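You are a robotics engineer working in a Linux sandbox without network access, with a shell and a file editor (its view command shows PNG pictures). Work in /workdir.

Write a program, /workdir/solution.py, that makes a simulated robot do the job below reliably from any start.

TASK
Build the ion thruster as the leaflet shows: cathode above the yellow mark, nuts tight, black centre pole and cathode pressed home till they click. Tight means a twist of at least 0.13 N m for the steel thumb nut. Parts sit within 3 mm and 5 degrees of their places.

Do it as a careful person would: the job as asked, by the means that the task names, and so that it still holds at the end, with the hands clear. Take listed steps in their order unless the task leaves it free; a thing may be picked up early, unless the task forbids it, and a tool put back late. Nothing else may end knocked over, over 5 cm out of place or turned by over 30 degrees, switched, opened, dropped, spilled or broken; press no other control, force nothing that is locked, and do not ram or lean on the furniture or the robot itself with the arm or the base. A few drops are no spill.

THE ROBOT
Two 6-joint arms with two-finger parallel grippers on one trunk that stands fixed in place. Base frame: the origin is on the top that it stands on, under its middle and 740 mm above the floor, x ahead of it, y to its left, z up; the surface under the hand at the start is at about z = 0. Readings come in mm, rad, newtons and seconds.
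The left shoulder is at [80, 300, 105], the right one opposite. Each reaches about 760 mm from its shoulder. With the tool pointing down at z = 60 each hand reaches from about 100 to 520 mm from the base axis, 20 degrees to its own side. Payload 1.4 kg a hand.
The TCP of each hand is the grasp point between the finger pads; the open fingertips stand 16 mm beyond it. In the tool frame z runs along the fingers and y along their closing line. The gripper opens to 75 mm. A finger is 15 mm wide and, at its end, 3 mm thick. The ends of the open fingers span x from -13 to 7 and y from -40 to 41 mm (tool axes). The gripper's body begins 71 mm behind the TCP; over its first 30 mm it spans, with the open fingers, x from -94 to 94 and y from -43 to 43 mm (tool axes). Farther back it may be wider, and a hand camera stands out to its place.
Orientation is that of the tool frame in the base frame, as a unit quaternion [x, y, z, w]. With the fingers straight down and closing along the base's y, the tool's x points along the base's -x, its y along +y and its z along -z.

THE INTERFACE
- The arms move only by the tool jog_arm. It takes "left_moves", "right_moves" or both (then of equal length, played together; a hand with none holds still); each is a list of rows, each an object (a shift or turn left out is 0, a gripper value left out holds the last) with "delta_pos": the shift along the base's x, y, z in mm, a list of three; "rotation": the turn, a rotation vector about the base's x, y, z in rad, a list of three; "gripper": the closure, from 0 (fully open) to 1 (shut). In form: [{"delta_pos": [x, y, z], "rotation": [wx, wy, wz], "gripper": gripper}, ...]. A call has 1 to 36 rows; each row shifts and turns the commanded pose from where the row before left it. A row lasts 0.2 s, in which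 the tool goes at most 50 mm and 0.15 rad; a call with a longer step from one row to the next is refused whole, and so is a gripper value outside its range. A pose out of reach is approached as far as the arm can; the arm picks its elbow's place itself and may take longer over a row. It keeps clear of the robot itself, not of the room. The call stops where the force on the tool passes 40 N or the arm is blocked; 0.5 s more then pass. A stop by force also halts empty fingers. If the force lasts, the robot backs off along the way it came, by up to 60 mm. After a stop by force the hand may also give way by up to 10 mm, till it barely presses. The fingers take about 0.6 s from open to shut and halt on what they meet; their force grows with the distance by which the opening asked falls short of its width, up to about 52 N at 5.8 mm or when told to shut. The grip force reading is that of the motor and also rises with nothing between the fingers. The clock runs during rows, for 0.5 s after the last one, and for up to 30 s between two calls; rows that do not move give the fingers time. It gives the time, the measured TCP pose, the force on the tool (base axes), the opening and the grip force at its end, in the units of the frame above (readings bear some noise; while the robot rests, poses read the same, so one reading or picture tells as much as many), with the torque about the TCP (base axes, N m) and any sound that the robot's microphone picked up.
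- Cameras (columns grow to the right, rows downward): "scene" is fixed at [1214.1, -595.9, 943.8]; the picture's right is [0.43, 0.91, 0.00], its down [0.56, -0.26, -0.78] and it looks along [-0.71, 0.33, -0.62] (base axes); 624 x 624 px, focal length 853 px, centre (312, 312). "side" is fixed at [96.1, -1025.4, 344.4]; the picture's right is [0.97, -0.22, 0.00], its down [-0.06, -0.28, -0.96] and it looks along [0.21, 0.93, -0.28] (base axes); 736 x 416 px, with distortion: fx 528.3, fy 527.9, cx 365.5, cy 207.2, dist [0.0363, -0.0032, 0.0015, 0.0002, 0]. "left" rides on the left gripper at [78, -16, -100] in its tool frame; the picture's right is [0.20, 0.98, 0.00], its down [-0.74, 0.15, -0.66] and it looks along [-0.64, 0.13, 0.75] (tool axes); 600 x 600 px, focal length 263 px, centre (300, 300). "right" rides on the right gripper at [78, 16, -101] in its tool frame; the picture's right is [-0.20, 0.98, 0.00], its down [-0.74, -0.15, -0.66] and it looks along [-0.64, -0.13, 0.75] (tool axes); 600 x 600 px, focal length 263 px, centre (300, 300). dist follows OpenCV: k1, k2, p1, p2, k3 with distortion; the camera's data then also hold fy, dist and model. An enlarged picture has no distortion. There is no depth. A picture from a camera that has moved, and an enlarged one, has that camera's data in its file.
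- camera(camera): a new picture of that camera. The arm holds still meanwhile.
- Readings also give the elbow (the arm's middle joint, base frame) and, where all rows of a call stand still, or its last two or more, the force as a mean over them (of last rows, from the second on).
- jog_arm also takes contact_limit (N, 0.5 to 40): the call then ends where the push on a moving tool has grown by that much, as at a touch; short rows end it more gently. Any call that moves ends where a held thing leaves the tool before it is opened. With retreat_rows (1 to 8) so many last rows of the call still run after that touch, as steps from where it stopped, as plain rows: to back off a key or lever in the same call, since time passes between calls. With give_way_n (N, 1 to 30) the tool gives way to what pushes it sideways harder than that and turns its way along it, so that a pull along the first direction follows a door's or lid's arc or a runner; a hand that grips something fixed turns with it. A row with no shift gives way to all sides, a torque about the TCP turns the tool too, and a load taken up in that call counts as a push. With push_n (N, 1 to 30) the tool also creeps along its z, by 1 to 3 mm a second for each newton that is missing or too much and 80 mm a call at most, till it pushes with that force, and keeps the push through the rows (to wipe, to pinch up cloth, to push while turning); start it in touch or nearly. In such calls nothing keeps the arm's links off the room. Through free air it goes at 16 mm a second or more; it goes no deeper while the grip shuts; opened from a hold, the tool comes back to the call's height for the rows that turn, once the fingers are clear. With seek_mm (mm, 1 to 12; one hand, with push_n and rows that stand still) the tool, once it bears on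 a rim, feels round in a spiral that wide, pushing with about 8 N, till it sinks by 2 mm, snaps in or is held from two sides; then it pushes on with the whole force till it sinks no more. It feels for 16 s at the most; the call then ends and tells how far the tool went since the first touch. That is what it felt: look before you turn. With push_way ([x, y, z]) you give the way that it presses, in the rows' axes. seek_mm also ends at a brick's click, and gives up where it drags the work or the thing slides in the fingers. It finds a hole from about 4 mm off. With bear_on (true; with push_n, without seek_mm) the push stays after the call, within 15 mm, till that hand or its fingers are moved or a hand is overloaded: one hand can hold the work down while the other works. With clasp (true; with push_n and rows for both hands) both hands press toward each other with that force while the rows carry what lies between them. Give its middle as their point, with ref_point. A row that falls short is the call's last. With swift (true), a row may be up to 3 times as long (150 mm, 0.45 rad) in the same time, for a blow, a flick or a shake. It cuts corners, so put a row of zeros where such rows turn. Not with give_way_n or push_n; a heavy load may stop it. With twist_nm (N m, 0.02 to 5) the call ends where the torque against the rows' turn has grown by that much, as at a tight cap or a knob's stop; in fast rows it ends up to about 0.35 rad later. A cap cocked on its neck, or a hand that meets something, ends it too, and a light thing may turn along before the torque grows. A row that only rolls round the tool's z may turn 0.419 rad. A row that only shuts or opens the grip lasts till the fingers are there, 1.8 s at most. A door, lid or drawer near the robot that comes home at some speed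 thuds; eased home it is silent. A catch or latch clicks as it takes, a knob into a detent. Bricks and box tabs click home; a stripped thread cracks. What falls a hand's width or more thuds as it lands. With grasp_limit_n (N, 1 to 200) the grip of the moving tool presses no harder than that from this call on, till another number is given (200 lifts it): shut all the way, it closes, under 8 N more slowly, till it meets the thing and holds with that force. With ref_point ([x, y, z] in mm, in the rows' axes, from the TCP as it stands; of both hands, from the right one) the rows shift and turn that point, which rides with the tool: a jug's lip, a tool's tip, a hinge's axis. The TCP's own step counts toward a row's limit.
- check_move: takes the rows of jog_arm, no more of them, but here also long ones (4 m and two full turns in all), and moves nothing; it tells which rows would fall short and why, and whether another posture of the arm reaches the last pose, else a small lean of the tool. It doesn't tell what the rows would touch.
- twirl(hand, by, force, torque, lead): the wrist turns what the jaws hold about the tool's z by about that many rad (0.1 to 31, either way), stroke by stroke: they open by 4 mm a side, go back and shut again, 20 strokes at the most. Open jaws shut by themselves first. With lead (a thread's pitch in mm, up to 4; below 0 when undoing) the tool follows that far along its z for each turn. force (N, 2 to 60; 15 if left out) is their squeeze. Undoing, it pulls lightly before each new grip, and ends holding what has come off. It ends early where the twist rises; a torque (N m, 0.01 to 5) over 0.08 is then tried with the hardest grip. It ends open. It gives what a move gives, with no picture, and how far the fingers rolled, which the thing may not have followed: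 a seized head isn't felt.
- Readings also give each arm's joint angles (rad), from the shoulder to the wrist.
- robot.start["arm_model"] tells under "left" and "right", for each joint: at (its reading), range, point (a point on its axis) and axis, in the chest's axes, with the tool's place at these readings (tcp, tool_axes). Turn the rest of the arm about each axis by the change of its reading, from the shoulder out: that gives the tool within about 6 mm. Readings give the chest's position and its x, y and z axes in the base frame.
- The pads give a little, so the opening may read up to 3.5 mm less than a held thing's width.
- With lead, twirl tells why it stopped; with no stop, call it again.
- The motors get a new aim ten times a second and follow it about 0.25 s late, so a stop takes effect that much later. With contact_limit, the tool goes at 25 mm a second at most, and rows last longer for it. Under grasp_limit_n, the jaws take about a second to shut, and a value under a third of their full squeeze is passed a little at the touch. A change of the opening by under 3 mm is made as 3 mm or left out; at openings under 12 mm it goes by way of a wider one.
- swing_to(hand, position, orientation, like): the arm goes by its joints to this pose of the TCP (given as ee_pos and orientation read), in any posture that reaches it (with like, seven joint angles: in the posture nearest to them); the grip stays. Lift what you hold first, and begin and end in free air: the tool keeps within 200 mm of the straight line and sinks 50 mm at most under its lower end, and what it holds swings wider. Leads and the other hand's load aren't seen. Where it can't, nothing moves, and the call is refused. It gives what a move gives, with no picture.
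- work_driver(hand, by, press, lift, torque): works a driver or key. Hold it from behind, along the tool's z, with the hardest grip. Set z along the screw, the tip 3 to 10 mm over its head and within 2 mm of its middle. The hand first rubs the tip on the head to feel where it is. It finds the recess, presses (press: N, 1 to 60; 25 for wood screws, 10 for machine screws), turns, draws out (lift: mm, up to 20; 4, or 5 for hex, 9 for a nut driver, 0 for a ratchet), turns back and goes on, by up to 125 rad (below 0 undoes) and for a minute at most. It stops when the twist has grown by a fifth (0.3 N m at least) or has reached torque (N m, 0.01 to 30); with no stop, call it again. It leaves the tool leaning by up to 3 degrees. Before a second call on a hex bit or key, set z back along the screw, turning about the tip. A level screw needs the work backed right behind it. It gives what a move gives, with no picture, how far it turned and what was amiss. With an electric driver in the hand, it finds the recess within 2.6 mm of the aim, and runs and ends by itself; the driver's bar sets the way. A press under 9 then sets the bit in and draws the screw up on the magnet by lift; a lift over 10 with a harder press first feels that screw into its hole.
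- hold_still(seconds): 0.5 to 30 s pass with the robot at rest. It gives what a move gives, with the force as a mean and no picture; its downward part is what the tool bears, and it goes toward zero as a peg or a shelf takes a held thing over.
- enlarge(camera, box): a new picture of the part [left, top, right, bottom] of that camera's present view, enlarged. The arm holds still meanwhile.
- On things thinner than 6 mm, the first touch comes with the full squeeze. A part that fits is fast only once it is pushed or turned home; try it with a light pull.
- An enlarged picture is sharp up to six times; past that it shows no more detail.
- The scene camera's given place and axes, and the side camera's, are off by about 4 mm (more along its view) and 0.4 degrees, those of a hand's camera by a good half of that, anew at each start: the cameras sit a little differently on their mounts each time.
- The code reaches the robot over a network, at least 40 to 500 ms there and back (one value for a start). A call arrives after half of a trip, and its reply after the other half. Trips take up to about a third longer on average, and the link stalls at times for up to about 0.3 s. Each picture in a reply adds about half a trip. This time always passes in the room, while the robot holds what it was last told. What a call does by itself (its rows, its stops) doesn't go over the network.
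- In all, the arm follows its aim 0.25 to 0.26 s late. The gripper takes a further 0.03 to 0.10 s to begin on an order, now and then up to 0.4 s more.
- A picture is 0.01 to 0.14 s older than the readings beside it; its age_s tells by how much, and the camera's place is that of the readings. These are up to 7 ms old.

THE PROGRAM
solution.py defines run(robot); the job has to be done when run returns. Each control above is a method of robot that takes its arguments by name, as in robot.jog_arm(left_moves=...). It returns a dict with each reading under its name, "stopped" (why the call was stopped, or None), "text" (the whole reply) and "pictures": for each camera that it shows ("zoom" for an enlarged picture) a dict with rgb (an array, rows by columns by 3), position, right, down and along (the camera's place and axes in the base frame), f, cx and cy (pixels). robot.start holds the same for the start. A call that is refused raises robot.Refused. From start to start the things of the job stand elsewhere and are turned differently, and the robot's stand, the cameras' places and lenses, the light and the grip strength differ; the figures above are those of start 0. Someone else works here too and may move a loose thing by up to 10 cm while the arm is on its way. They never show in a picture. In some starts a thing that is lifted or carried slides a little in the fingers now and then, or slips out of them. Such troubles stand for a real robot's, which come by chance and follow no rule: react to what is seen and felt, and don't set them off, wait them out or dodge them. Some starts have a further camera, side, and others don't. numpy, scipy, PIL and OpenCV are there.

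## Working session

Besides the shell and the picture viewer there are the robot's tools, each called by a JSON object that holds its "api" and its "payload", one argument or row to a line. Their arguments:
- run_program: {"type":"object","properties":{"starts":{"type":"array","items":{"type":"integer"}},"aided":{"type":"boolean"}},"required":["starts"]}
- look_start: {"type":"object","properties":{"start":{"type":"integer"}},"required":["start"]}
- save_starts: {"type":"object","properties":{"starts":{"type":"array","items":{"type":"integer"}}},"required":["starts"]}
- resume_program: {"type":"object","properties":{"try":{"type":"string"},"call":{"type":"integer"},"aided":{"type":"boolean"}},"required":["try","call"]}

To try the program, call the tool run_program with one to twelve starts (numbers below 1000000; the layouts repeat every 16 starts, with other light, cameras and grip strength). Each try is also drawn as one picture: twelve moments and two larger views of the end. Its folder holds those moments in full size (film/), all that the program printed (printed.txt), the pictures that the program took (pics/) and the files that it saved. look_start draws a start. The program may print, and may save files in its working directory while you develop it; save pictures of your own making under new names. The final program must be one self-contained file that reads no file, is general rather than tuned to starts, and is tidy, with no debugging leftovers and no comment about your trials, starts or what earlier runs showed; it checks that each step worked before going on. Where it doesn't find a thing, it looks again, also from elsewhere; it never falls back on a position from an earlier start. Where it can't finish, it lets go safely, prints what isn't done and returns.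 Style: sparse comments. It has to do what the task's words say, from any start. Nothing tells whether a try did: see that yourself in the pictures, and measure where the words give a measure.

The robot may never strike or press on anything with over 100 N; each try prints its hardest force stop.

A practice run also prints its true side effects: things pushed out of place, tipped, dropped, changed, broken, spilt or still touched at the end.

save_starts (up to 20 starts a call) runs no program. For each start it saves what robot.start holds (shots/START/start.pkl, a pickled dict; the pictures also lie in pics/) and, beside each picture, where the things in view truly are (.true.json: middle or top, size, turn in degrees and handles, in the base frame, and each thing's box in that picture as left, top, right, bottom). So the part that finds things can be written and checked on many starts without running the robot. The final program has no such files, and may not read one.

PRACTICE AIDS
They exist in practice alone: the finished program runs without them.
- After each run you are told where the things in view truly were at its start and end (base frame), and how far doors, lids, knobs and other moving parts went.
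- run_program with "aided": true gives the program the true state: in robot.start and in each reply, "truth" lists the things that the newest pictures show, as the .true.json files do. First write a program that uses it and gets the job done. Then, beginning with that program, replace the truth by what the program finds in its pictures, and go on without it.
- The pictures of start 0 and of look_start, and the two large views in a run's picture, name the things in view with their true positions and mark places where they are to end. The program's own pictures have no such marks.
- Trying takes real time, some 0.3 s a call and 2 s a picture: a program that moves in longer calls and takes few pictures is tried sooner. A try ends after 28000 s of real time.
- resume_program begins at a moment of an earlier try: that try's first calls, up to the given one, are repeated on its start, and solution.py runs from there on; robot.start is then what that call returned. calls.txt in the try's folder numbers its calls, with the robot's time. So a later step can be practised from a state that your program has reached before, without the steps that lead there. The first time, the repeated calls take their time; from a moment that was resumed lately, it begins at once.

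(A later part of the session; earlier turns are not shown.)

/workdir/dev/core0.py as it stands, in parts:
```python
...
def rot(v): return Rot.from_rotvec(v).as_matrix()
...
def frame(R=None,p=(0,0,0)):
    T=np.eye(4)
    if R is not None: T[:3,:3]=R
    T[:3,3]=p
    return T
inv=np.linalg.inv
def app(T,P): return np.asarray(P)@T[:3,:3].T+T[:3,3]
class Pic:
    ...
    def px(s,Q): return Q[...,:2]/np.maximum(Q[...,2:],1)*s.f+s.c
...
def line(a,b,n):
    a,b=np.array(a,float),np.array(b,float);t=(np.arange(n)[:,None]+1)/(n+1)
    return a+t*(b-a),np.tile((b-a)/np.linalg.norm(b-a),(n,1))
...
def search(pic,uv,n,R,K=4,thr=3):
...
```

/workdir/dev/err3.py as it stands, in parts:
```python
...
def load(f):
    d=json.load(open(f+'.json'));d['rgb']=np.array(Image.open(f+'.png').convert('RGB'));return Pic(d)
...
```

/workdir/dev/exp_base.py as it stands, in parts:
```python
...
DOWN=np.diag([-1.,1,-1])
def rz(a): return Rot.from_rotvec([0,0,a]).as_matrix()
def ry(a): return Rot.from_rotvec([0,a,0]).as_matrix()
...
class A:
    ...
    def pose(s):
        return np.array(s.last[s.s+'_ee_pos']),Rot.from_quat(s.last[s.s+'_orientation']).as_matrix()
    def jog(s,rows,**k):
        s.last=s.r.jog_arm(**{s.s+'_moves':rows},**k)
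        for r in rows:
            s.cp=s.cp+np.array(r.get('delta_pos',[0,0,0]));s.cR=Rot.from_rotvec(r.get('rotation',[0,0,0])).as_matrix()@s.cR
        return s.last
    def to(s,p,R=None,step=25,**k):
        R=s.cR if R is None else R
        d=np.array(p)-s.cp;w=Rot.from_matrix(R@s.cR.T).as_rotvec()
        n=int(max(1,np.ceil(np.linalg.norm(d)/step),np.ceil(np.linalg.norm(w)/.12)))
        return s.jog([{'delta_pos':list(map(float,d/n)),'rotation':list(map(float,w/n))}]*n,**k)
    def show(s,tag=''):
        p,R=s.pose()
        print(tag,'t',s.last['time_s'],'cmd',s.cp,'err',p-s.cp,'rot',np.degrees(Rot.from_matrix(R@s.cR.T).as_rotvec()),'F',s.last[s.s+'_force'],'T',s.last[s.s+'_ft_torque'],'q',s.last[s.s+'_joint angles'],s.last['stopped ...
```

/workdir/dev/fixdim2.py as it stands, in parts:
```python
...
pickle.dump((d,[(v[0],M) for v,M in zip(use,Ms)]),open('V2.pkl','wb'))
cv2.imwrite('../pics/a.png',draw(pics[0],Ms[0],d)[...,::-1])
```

View /workdir/pics/a.png

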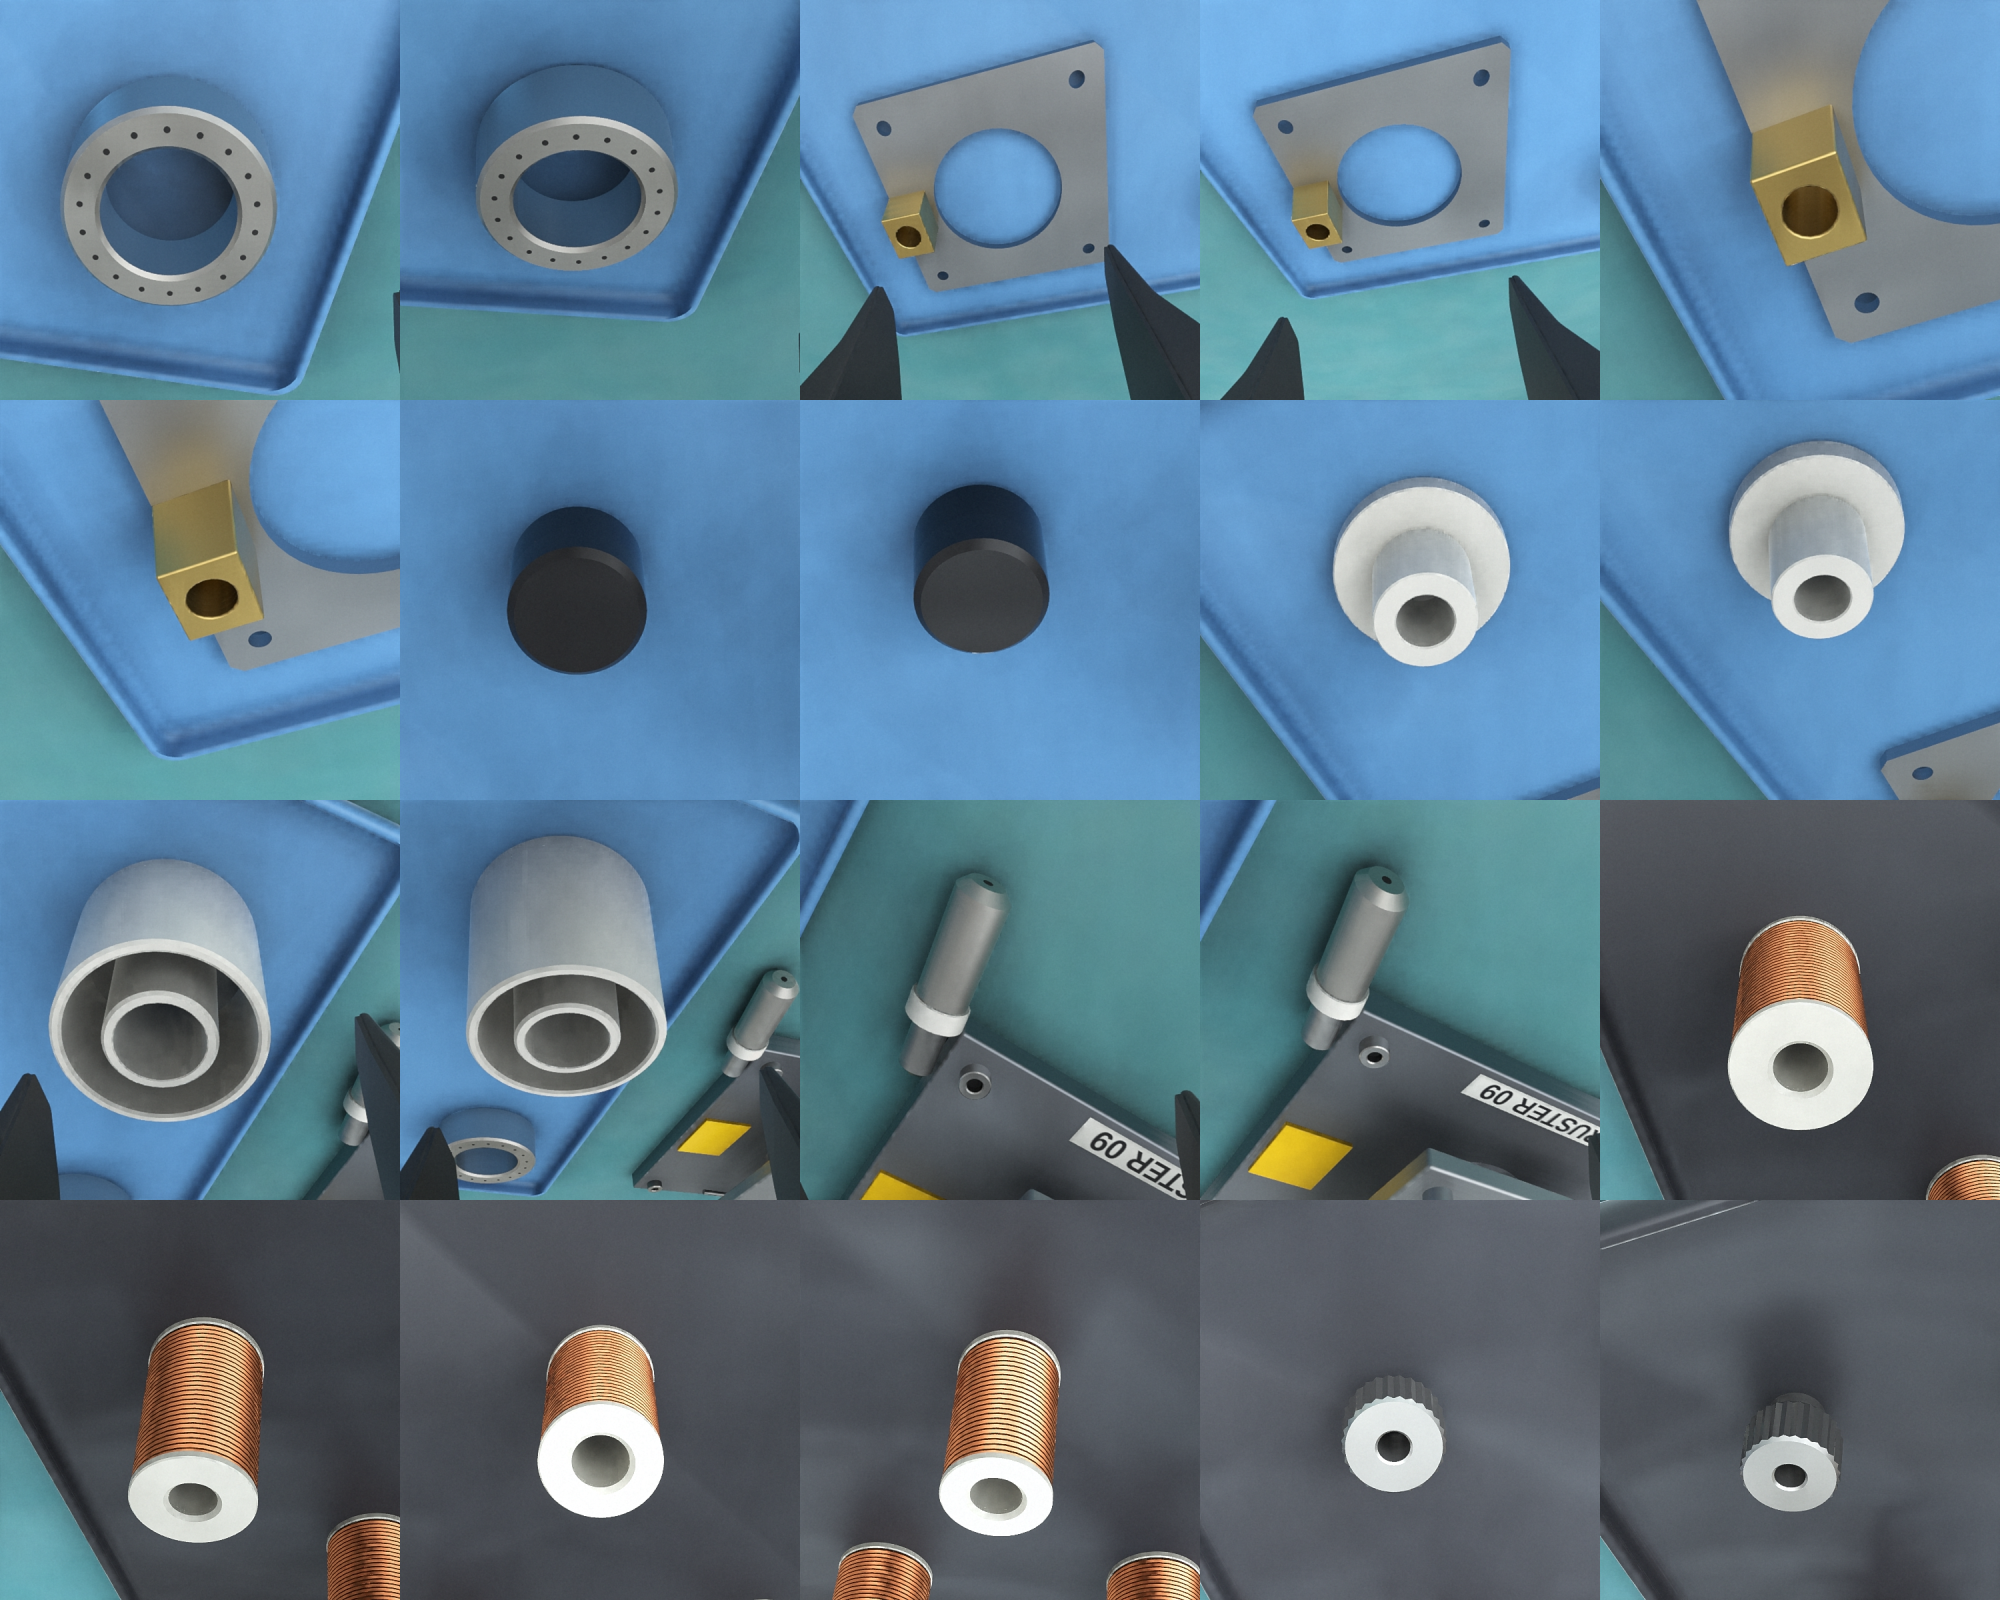

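View /workdir/pics/b.png

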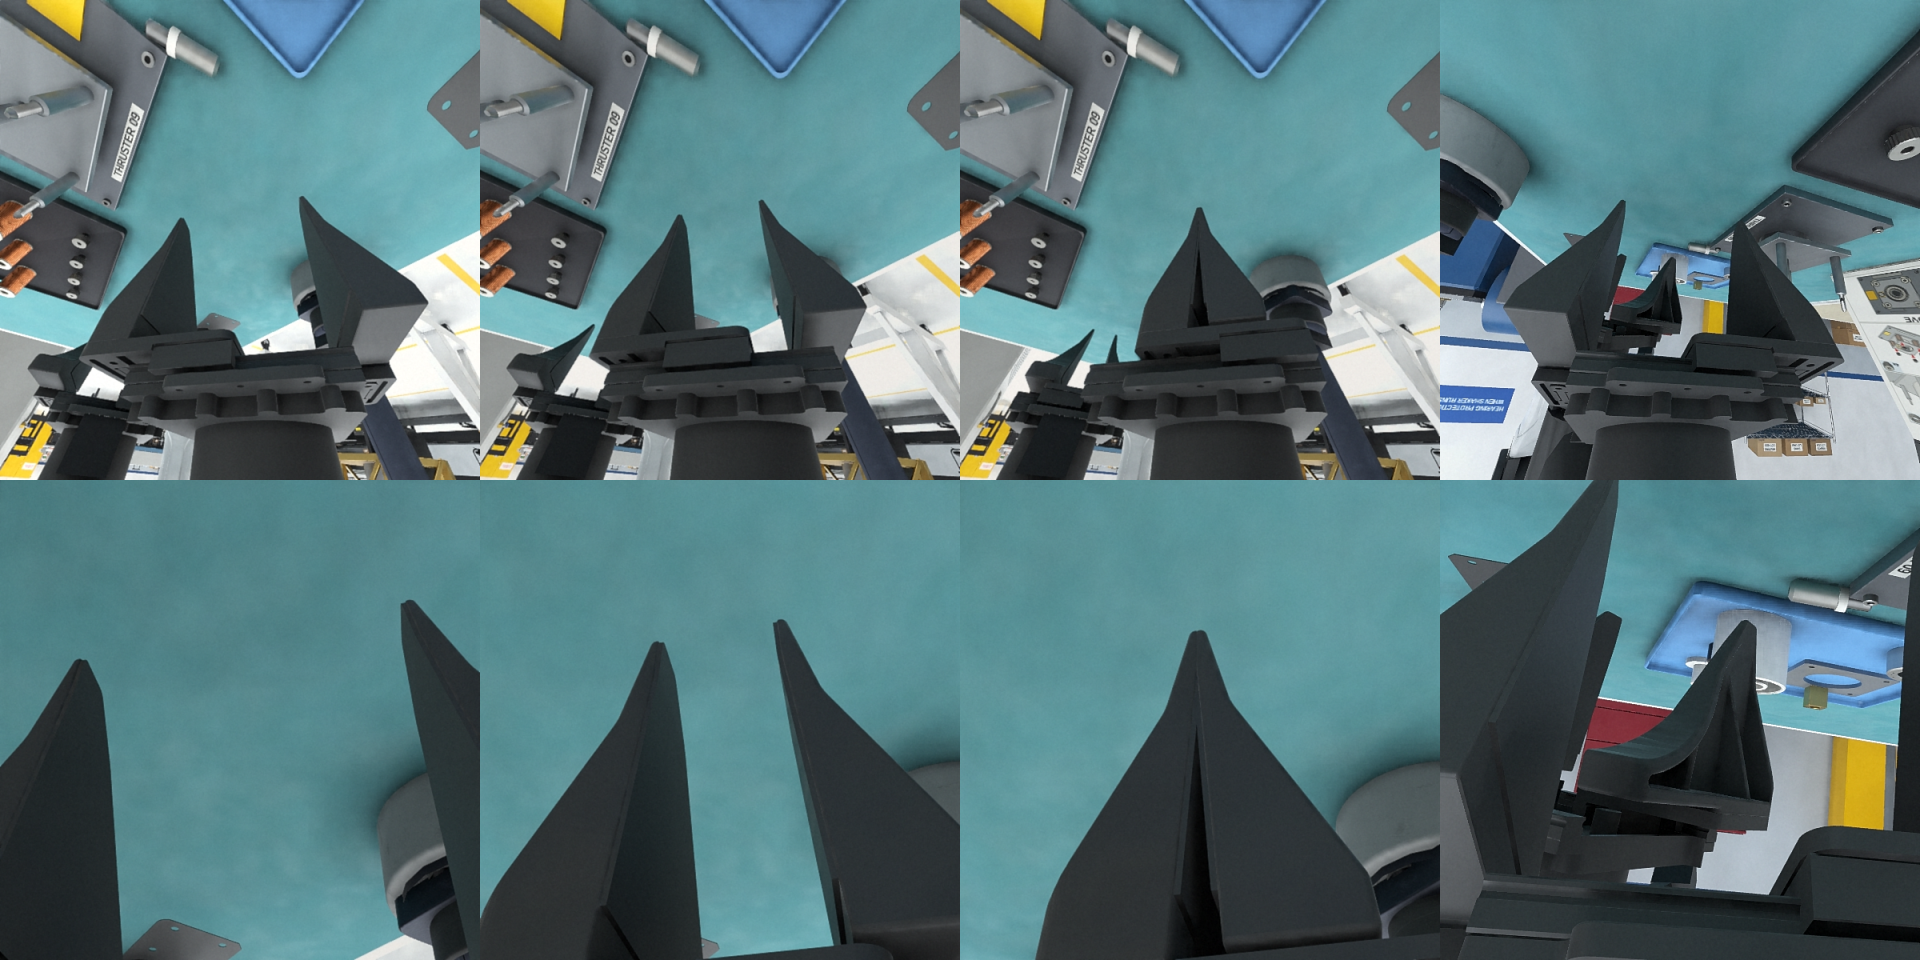

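```bash
cd /workdir; cat dev/exp_base.py > solution.py; cat >> solution.py <<'EOF'
def run(robot):
    log=[]
    a=A(robot,'right');c=robot.start['pictures']['side']
    def go(a,p,R):
        a.cp,a.cR=a.pose();a.to(p,R);a.show()
    def zoom(P,h):
        d=np.array(P)-c['position'];zz=d@c['along'];u=c['f']*(d@c['right'])/zz+c['cx'];v=c['f']*(d@c['down'])/zz+c['cy']
        u=int(np.clip(u,h,736-h));v=int(np.clip(v,h,416-h))
        z=robot.enlarge(camera='side',box=[u-h,v-h,u+h,v+h])['pictures']['zoom']
        log.append(dict(last={k:v for k,v in a.last.items() if k!='pictures'},zoom=z))
    P=np.array([240,-600,150.]);v=c['position']-(P+[0,0,40]);az=np.arctan2(v[1],v[0]);el=np.arcsin(v[2]/np.linalg.norm(v))
    B=rz(az)@ry(-el)
    for roll in (np.pi/2,0):
        go(a,P,B@rz(roll)@DOWN)
        zoom(P+B@[0,0,25],60);zoom(P+B@[0,0,90],170)
    a.jog([{'gripper':.7}]*3);zoom(P+B@[0,0,25],60)
    pickle.dump(log,open('fing0.pkl','wb'))
EOF
```

```text
(no output)
```

{"api": "run_program", "payload": {
  "starts": [0]
}}

```text
start 0: the program ran to its end; ended at 9 s after 8 calls; force stops 0; side effects: none; picture: runs/007_start0/film.png
truly, at the start (base frame, mm): small coil middle [337.0, 168.0, 23.0], turned -63.0 degrees; ceramic channel middle [196.0, -317.0, 28.0], turned -86.0 degrees; anode ring middle [332.0, -302.0, 13.0], turned -86.0 degrees; large coil middle [303.0, 235.0, 26.0], turned -63.0 degrees; large coil middle [371.0, 101.0, 26.0], turned -63.0 degrees; large coil middle [386.0, 237.0, 26.0], turned -63.0 degrees; large coil middle [422.0, 166.0, 26.0], turned -63.0 degrees; pole plate middle [322.0, -426.0, 16.0], turned -86.0 degrees; steel thumb nut middle [232.0, 203.0, 12.0], turned -63.0 degrees; steel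 thumb nut middle [256.0, 156.0, 12.0], turned -63.0 degrees; steel thumb nut middle [279.0, 110.0, 12.0], turned -63.0 degrees; steel thumb nut middle [302.0, 63.0, 12.0], turned -63.0 degrees; centre pole middle [198.0, -399.0, 12.0], turned -86.0 degrees; hollow cathode middle [299.0, -542.0, 8.0], turned -25.0 degrees; black kit tray middle [337.0, 168.0, 6.0], turned -63.0 degrees; blue kit tray middle [269.0, -384.0, 6.0], turned -86.0 degrees
truly, at the end (base frame, mm): small coil middle [337.0, 168.0, 23.0], turned -63.0 degrees; ceramic channel middle [196.0, -317.0, 28.0], turned -86.0 degrees; anode ring middle [332.0, -302.0, 13.0], turned -86.0 degrees; large coil middle [303.0, 235.0, 26.0], turned -63.0 degrees; large coil middle [371.0, 101.0, 26.0], turned -63.0 degrees; large coil middle [386.0, 237.0, 26.0], turned -63.0 degrees; large coil middle [422.0, 166.0, 26.0], turned -63.0 degrees; pole plate middle [322.0, -426.0, 16.0], turned -86.0 degrees; steel thumb nut middle [232.0, 203.0, 12.0], turned -63.0 degrees; steel thumb nut middle [256.0, 156.0, 12.0], turned -63.0 degrees; steel thumb nut middle [279.0, 110.0, 12.0], turned -63.0 degrees; steel thumb nut middle [302.0, 63.0, 12.0], turned -63.0 degrees; centre pole middle [198.0, -399.0, 12.0], turned -86.0 degrees; hollow cathode middle [299.0, -542.0, 8.0], turned -25.0 degrees; cathode holder middle [202.0, -467.0, 16.0], turned -86.0 degrees; black kit tray middle [337.0, 168.0, 6.0], turned -63.0 degrees
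 t 3.4 cmd [ 240. -600.  150.] err [-1.5  0.8  0.7] rot [-0.18 -0.11 -0.3 ] F [-1.9, 0.8, -1.1] T [-0.02, -0.01, -0.03] q [-0.834, 0.269, 0.0, 1.457, 1.248, 1.861, -0.527] None
 t 7.2 cmd [ 240. -600.  150.] err [ 1.3 -1.  -0.8] rot [-0.13  0.14  0.6 ] F [-1.5, 1.7, -1.3] T [0.01, -0.05, 0.04] q [-1.0, 0.218, 0.0, 1.473, 1.236, 1.829, 0.859] None
```

```bash
cd /workdir/dev; cat > fing1.py <<'EOF'
from core0 import *
L=pickle.load(open('../runs/007_start0/fing0.pkl','rb'));out=[]
for i,(ax,off) in enumerate(((0,37.5),(0,0),(1,0),(1,0))):
    l=L[i];pic=Pic(l['zoom']);Tt=frame(Rot.from_quat(l['last']['right_orientation']).as_matrix(),l['last']['right_ee_pos'])
    eye=inv(Tt)@pic.T;print(eye[:3,3],l['zoom']['rgb'].shape)
    k=7 if i%2==0 else 2;S=700;z0=30 if i%2==0 else 40
    A,Z=np.meshgrid((np.arange(S)-S/2)/k+(-15 if i==0 else 0),z0-np.arange(S)[::-1]/k)
    P=np.stack([A,0*A+off*np.sign(eye[1,3]),Z],-1) if ax==0 else np.stack([0*A,A,Z],-1)
    uv=pic.px(app(inv(eye),P)).astype('f');im=cv2.remap(pic.rgb,uv[...,0],uv[...,1],cv2.INTER_CUBIC)
    im=(255*(im/255.)**.6).astype(np.uint8);st=10 if i%2==0 else 50
    for j in range(S):
        if abs(A[0,j]/st-round(A[0,j]/st))<.5/k/st: im[::4,j]=(255,0,0);cv2.putText(im,str(int(round(A[0,j]))),(j,12),0,.4,(255,255,0))
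        if abs(Z[j,0]/st-round(Z[j,0]/st))<.5/k/st: im[j,::4]=(255,0,0);cv2.putText(im,str(int(round(Z[j,0]))),(0,j),0,.4,(255,255,0))
    out.append(im)
cv2.imwrite('../pics/a.png',np.vstack([np.hstack(out[:2]),np.hstack(out[2:])])[...,::-1])
EOF
python3 fing1.py
```

```text
[  -4.61 -487.99  -35.93] (416, 736, 3)
[  -4.61 -487.99  -35.93] (416, 736, 3)
[-487.71   -6.55  -37.34] (416, 736, 3)
[-487.71   -6.55  -37.34] (416, 736, 3)
```

View /workdir/pics/a.png

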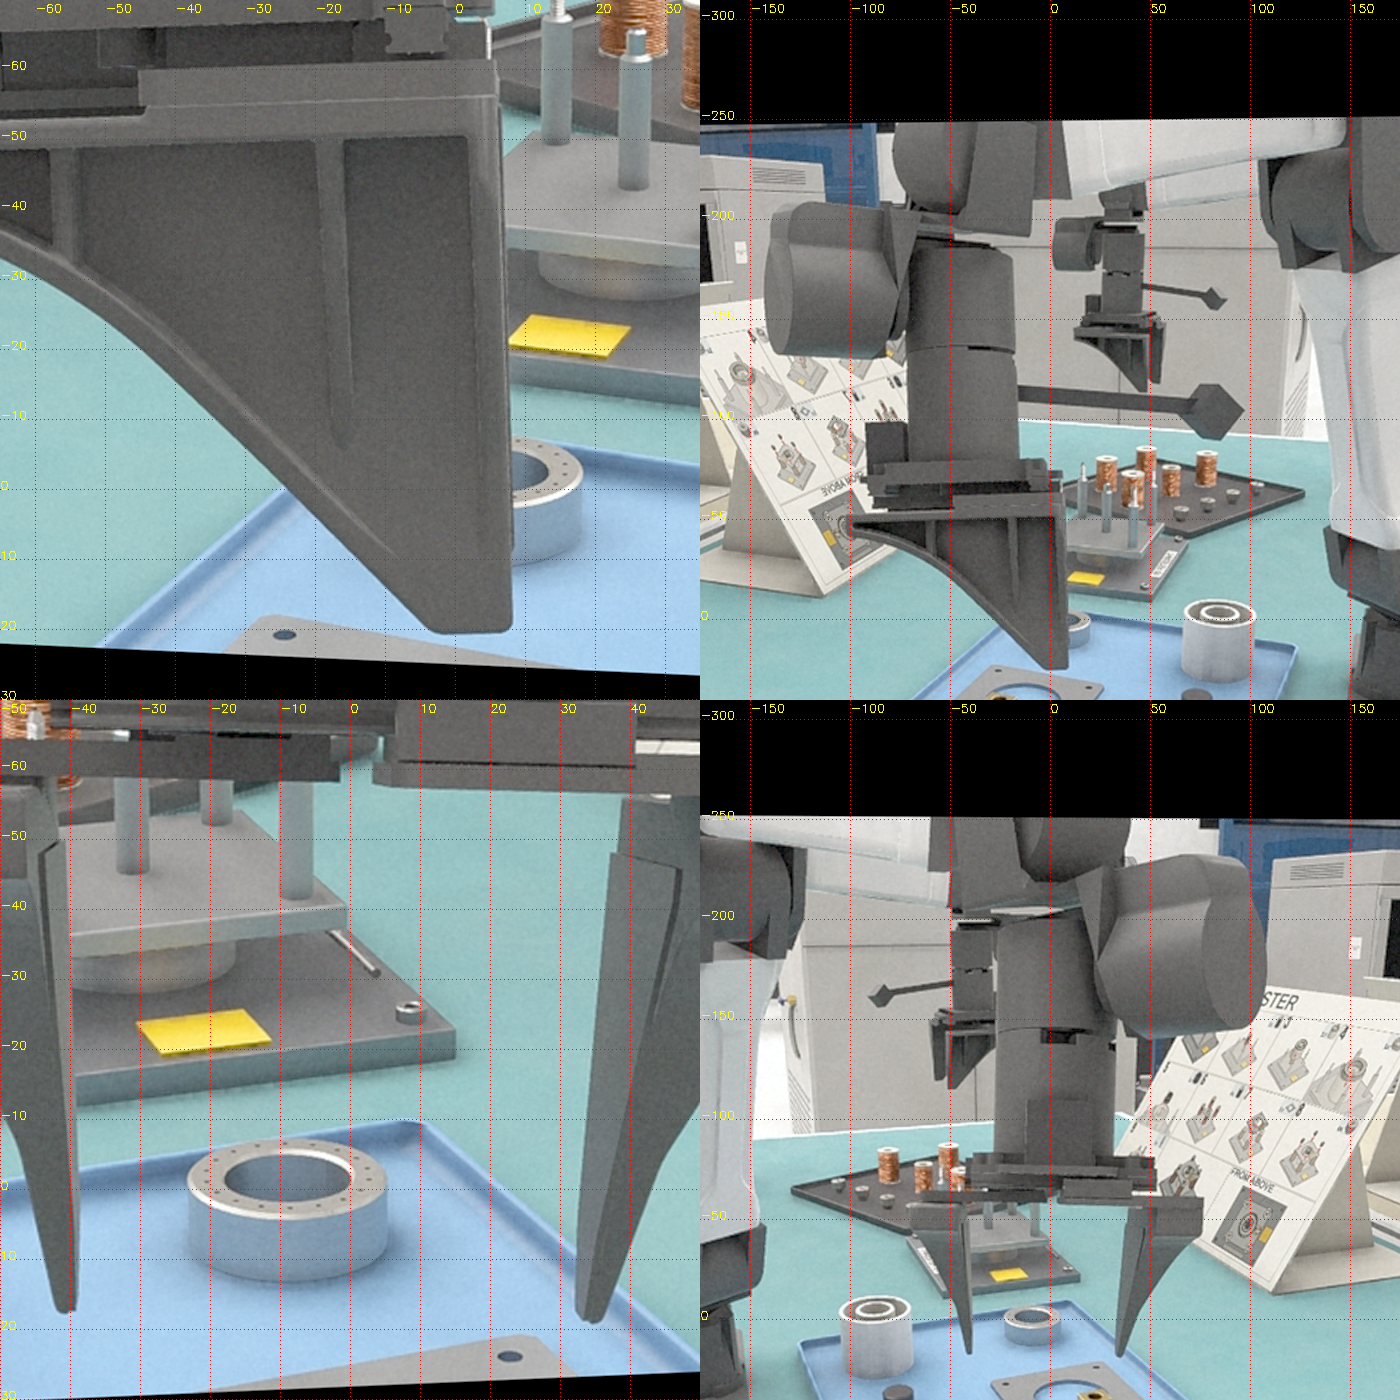

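```bash
cd /workdir/dev; cat > fing2.py <<'EOF'
from core0 import *
rows=[]
for side in ('right','left'):
    ims=[];Xs=[]
    for s in range(16):
        st=pickle.load(open(f'../shots/{s}/start.pkl','rb'));pic=Pic(st['pictures'][side])
        Tt=frame(Rot.from_quat(st[side+'_orientation']).as_matrix(),st[side+'_ee_pos']);X=inv(Tt)@pic.T;Xs.append(np.r_[X[:3,3],np.degrees(Rot.from_matrix(X[:3,:3]).as_rotvec())])
        sg=1 if side=='right' else -1
        P=np.array([[7,37.5*sg,16],[7,-37.5*sg,16],[-4.5,37.5*sg,16],[-4.5,-37.5*sg,16],[7,40.5*sg,16],[7,-40.5*sg,16]]);uv=pic.px(app(inv(X),P))
        col=[]
        for c in ((375,255),(229,280)) if side=='right' else ((225,255),(373,280)):
            x0,y0=c[0]-12,c[1]-24;im=cv2.resize(pic.rgb[y0:y0+36,x0:x0+24],None,fx=5,fy=5,interpolation=cv2.INTER_CUBIC)
            for q in uv: cv2.circle(im,tuple(np.round((q-(x0,y0)+.5)*5).astype(int)),2,(255,0,0),-1)
            col.append(im)
        ims.append(np.vstack(col))
    rows.append(np.hstack(ims));Xs=np.array(Xs);print(Xs.mean(0),Xs.std(0))
cv2.imwrite('../pics/a.png',np.vstack(rows)[...,::-1])
EOF
python3 fing2.py
```

```text
[ 78.22  15.05 -99.97 -29.53 -36.26  96.77] [0.2  0.11 0.21 0.06 0.07 0.06]
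[  78.87  -16.29 -101.84  -34.4   -27.97   74.72] [0.17 0.17 0.15 0.08 0.08 0.04]
```

View /workdir/pics/a.png

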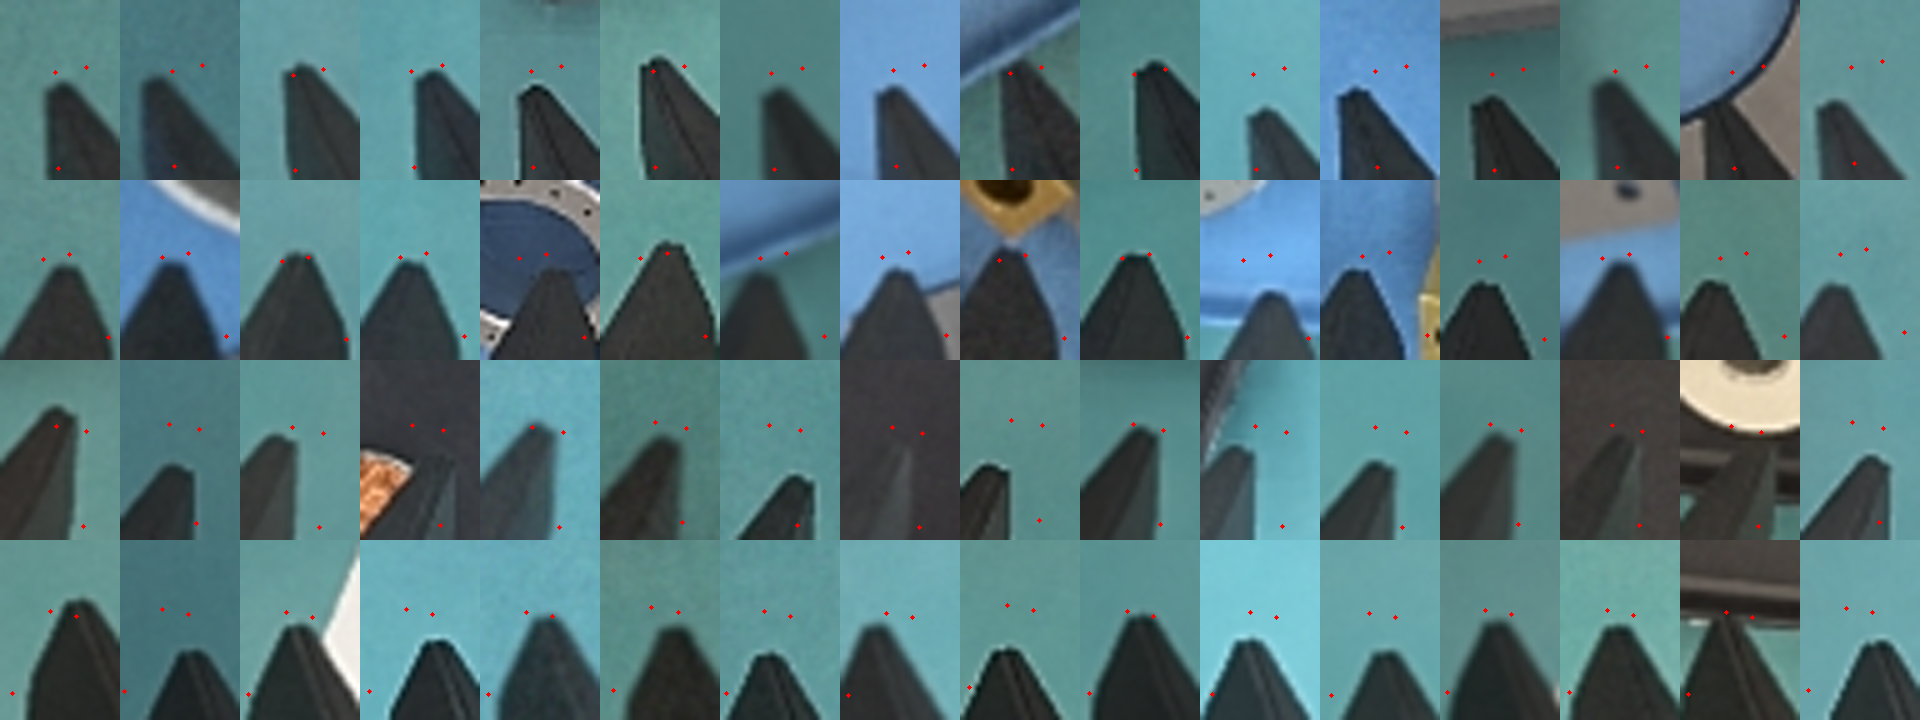

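```bash
cd /workdir/dev; cat > fing3.py <<'EOF'
from core0 import *
def delta(e): return frame(rot(e[3:]/100),e[:3])
X0={'right':frame(rot(np.radians([-29.53,-36.26,96.77])),[78.22,15.05,-99.97]),'left':frame(rot(np.radians([-34.4,-27.97,74.72])),[78.87,-16.29,-101.84])}
# x,w at both ends of: outer lower, outer upper, back slope, front inner; then tip x, inner w
d0=np.array([6,3.3,6,7, 6,11,6,27, -8,0,-30,0.4, 6,0,6,.8, 6,0.])
def model(d,gap,eye):
    E=[]
    for s in (1,-1):
        y=lambda w:s*(gap/2+w)
        E+=[line((d[0],y(d[1]),14),(d[2],y(d[3]),-3),12),line((d[4],y(d[5]),-12),(d[6],y(d[7]),-35),14),line((d[16],y(.5),16),(d[16],y(2.5),16),4)]
        if s*eye[1]<gap/2-3: E+=[line((d[8],y(d[9]),12),(d[10],y(d[11]),-11),16),line((d[16]-2,y(d[17]),16),(d[16]-9,y(d[17]),16),6)]
        elif s*eye[1]>gap/2 and gap>5: E+=[line((d[12],y(d[13]),13),(d[14],y(d[15]),-35),20)]
    return np.vstack([e[0] for e in E]),np.vstack([e[1] for e in E])
L=pickle.load(open('../runs/006_start3/parts3.pkl','rb'))
G={}
for l in L[20:28]: G.setdefault((3,l['side']),[]).append((Pic(l['zoom']),l['last'][l['side']+'_finger_gap']))
for s in range(16):
    st=pickle.load(open(f'../shots/{s}/start.pkl','rb'))
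    for side in X0: G.setdefault((s,side),[]).append((Pic(st['pictures'][side]),st[side+'_finger_gap']))
print([g[1] for g in G[3,'right']])
d=d0.copy();es={k:np.zeros(6) for k in G};nd=len(d);PR=np.array([1.5,1.5,1.5,.3,.3,.3])
for it,R in enumerate((7,6,5,4,3,3,2,2,1.5,1.5,1,1,1)):
    H=np.eye(nd)*.1;g=.1*(d0-d);S={};tot=[]
    for k,obs in G.items():
        e=es[k];X=X0[k[1]];As=[np.diag(1/PR)];Bs=[np.zeros((6,nd))];rs=[-e/PR]
        for pic,gap in obs:
            z=pic.f/263;RR=R*z**.7
            pr=lambda e,d:pic.px(app(inv(X)@delta(e),model(d,gap,X[:3,3])[0]))
            P,T=model(d,gap,X[:3,3]);uv=pr(e,d);t=pic.px(app(inv(X)@delta(e),P+.1*T))-uv;t/=np.linalg.norm(t,axis=1)[:,None];n=np.c_[t[:,1],-t[:,0]]
            off,stg=search(pic,uv,n,RR,K=1);r=off[:,0];w=np.maximum(1-(r/RR)**2,0)*(uv.min(1)>3)*(uv.max(1)<596)/.4;r=np.where(w>0,r,0)
            f=lambda e,d:((pr(e,d)-uv)*n).sum(1)
            As.append(w[:,None]*np.array([f(e+1e-3*u,d)/1e-3 for u in np.eye(6)]).T);Bs.append(w[:,None]*np.array([f(e,d+1e-3*u)/1e-3 for u in np.eye(nd)]).T);rs.append(w*r)
            if z>1: tot+=list(r[w>0])
        A,B,r=np.vstack(As),np.vstack(Bs),np.concatenate(rs);Q=np.linalg.qr(A)[0];B2=B-Q@(Q.T@B);H+=B2.T@B2;g+=B2.T@r;S[k]=A,B,r
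    dd=np.linalg.solve(H,g)*(it>1);d=d+dd
    for k,(A,B,r) in S.items(): es[k]=es[k]+np.linalg.lstsq(A,r-B@dd,rcond=None)[0]
print(d,np.std(tot))
for side in X0:
    E=np.array([e for k,e in es.items() if k[1]==side]);print(side,E.mean(0),E.std(0),es[3,side])
ims=[]
for side in X0:
  for pic,gap in G[3,side][:4]:
    X=X0[side];im=pic.rgb.copy()
    for q in pic.px(app(inv(X)@delta(es[3,side]),model(d,gap,X[:3,3])[0])): cv2.circle(im,tuple(np.round(q).astype(int)),1,(255,0,0),-1)
    ims.append(im[100:500,60:540])
cv2.imwrite('../pics/a.png',np.vstack([np.hstack(ims[:4]),np.hstack(ims[4:])])[...,::-1])
EOF
python3 fing3.py
```

```text
[75.1, 49.9, 26.1, 0.0, 75.1]
[  5.97   3.18   6.22   6.07  -8.39  27.41  14.55  15.32  -8.62  -0.08 -28.81   0.68   3.77  -0.44 -10.72   1.31   5.81   0.13] 0.2925155537165587
right [-0.56 -0.85  0.61  0.15 -0.02 -0.15] [2.26 0.8  3.71 0.31 0.2  0.3 ] [ 1.1  -0.2  -0.53  0.18  0.44 -0.16]
left [ 0.22  0.06 -2.14 -0.17  0.02  0.09] [2.11 1.13 2.64 0.21 0.12 0.23] [-0.22  1.88 -2.33 -0.66  0.24 -0.27]
```

View /workdir/pics/a.png

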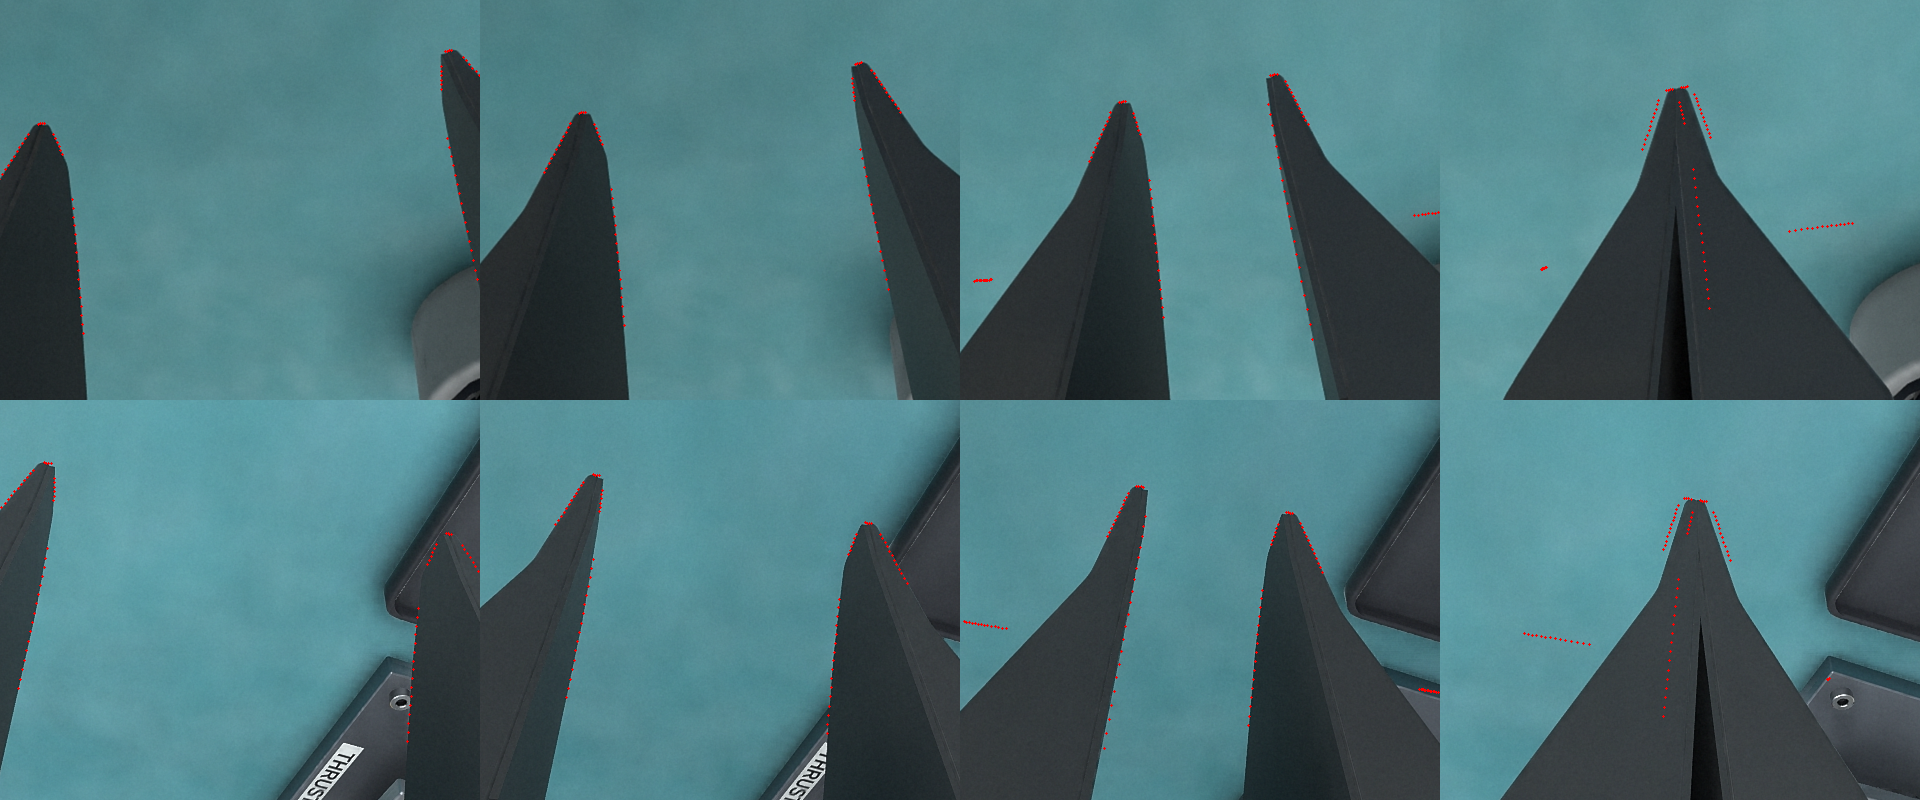

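```bash
cd /workdir/dev; cat > /tmp/t.py <<'EOF'
exec(open('fing3.py').read().split('d=d0.copy()')[0])
pic,gap=G[3,'right'][2];C=inv(delta(np.array([1.1,-.2,-.53,.18,.44,-.16])))@X0['right']
for u,v in ((1073,205),(960,352),(1328,160),(1440,268)):
    r=C[:3,:3]@np.r_[(np.array([u-960+60,v+100])-pic.c)/pic.f,1];p=C[:3,3]+r*(6-C[0,3])/r[0];print(abs(p[1])-gap/2,p[2])
EOF
python3 /tmp/t.py
```

```text
Traceback (most recent call last):
  File "/tmp/t.py", line 1, in <module>
    exec(open('fing3.py').read().split('d=d0.copy()')[0])
    ~~~~^^^^^^^^^^^^^^^^^^^^^^^^^^^^^^^^^^^^^^^^^^^^^^^^^
  File "<string>", line 1, in <module>
ModuleNotFoundError: No module named 'core0'
```

```bash
cd /workdir/dev; export PYTHONPATH=/workdir/dev; python3 /tmp/t.py
```

```text
Traceback (most recent call last):
  File "/tmp/t.py", line 1, in <module>
    exec(open('fing3.py').read().split('d=d0.copy()')[0])
    ~~~~^^^^^^^^^^^^^^^^^^^^^^^^^^^^^^^^^^^^^^^^^^^^^^^^^
  File "<string>", line 1, in <module>
  File "/workdir/dev/core0.py", line 1, in <module>
    import numpy as np, cv2, pickle, json
ModuleNotFoundError: No module named 'cv2'
```

```bash
cd /workdir/dev; echo $PYTHONPATH; cp /tmp/t.py t.py; python3 t.py
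```

```text
[75.1, 49.9, 26.1, 0.0, 75.1]
7.314000415905799 -12.46925295718161
19.671099935423268 -39.56895209340813
7.847977369731659 -11.507532626565151
18.615480384821613 -36.49275777635215
```

```bash
cd /workdir/dev; sed -i 's/6,3.3,6,7, 6,11,6,27,/6,3.2,6,6, 6,8.9,6,17.8,/; s/y(d\[5\]),-12)/y(d[5]),-15)/; s/for l in L\[20:28\]/for l in L[20:26]/; s/H=np.eye(nd)\*.1;g=.1\*(d0-d)/H=np.eye(nd)*1;g=1*(d0-d)/; s/G\[3,side\]\[:4\]/G[3,side][:3]/; s/ims\[:4\]/ims[:3]/; s/ims\[4:\]/ims[3:]/; s/(7,6,5,4,3,3,2,2,1.5,1.5,1,1,1)/(10,9,8,7,6,5,4,3,3,2,2,1.5,1.5,1,1,1)/; s/(it>1)/(it>5)/' fing3.py; python3 fing3.py
```

```text
[75.1, 49.9, 26.1, 75.1]
[  5.59   3.18   5.77   6.11   6.13   8.77   6.25  17.06  -8.99  -0.11 -29.5    0.71   5.4   -0.21   5.35   0.83   5.5    0.1 ] 0.23059650635020046
right [-0.97 -1.45  1.71  0.1  -0.01 -0.05] [1.66 1.23 2.09 0.2  0.17 0.15] [ 1.51 -0.18 -0.62  0.24  0.14 -0.11]
left [ 0.62  0.04 -2.27 -0.2   0.01  0.04] [2.11 1.14 2.61 0.21 0.11 0.2 ] [ 0.26  1.94 -2.51 -0.14  0.02 -0.06]
```

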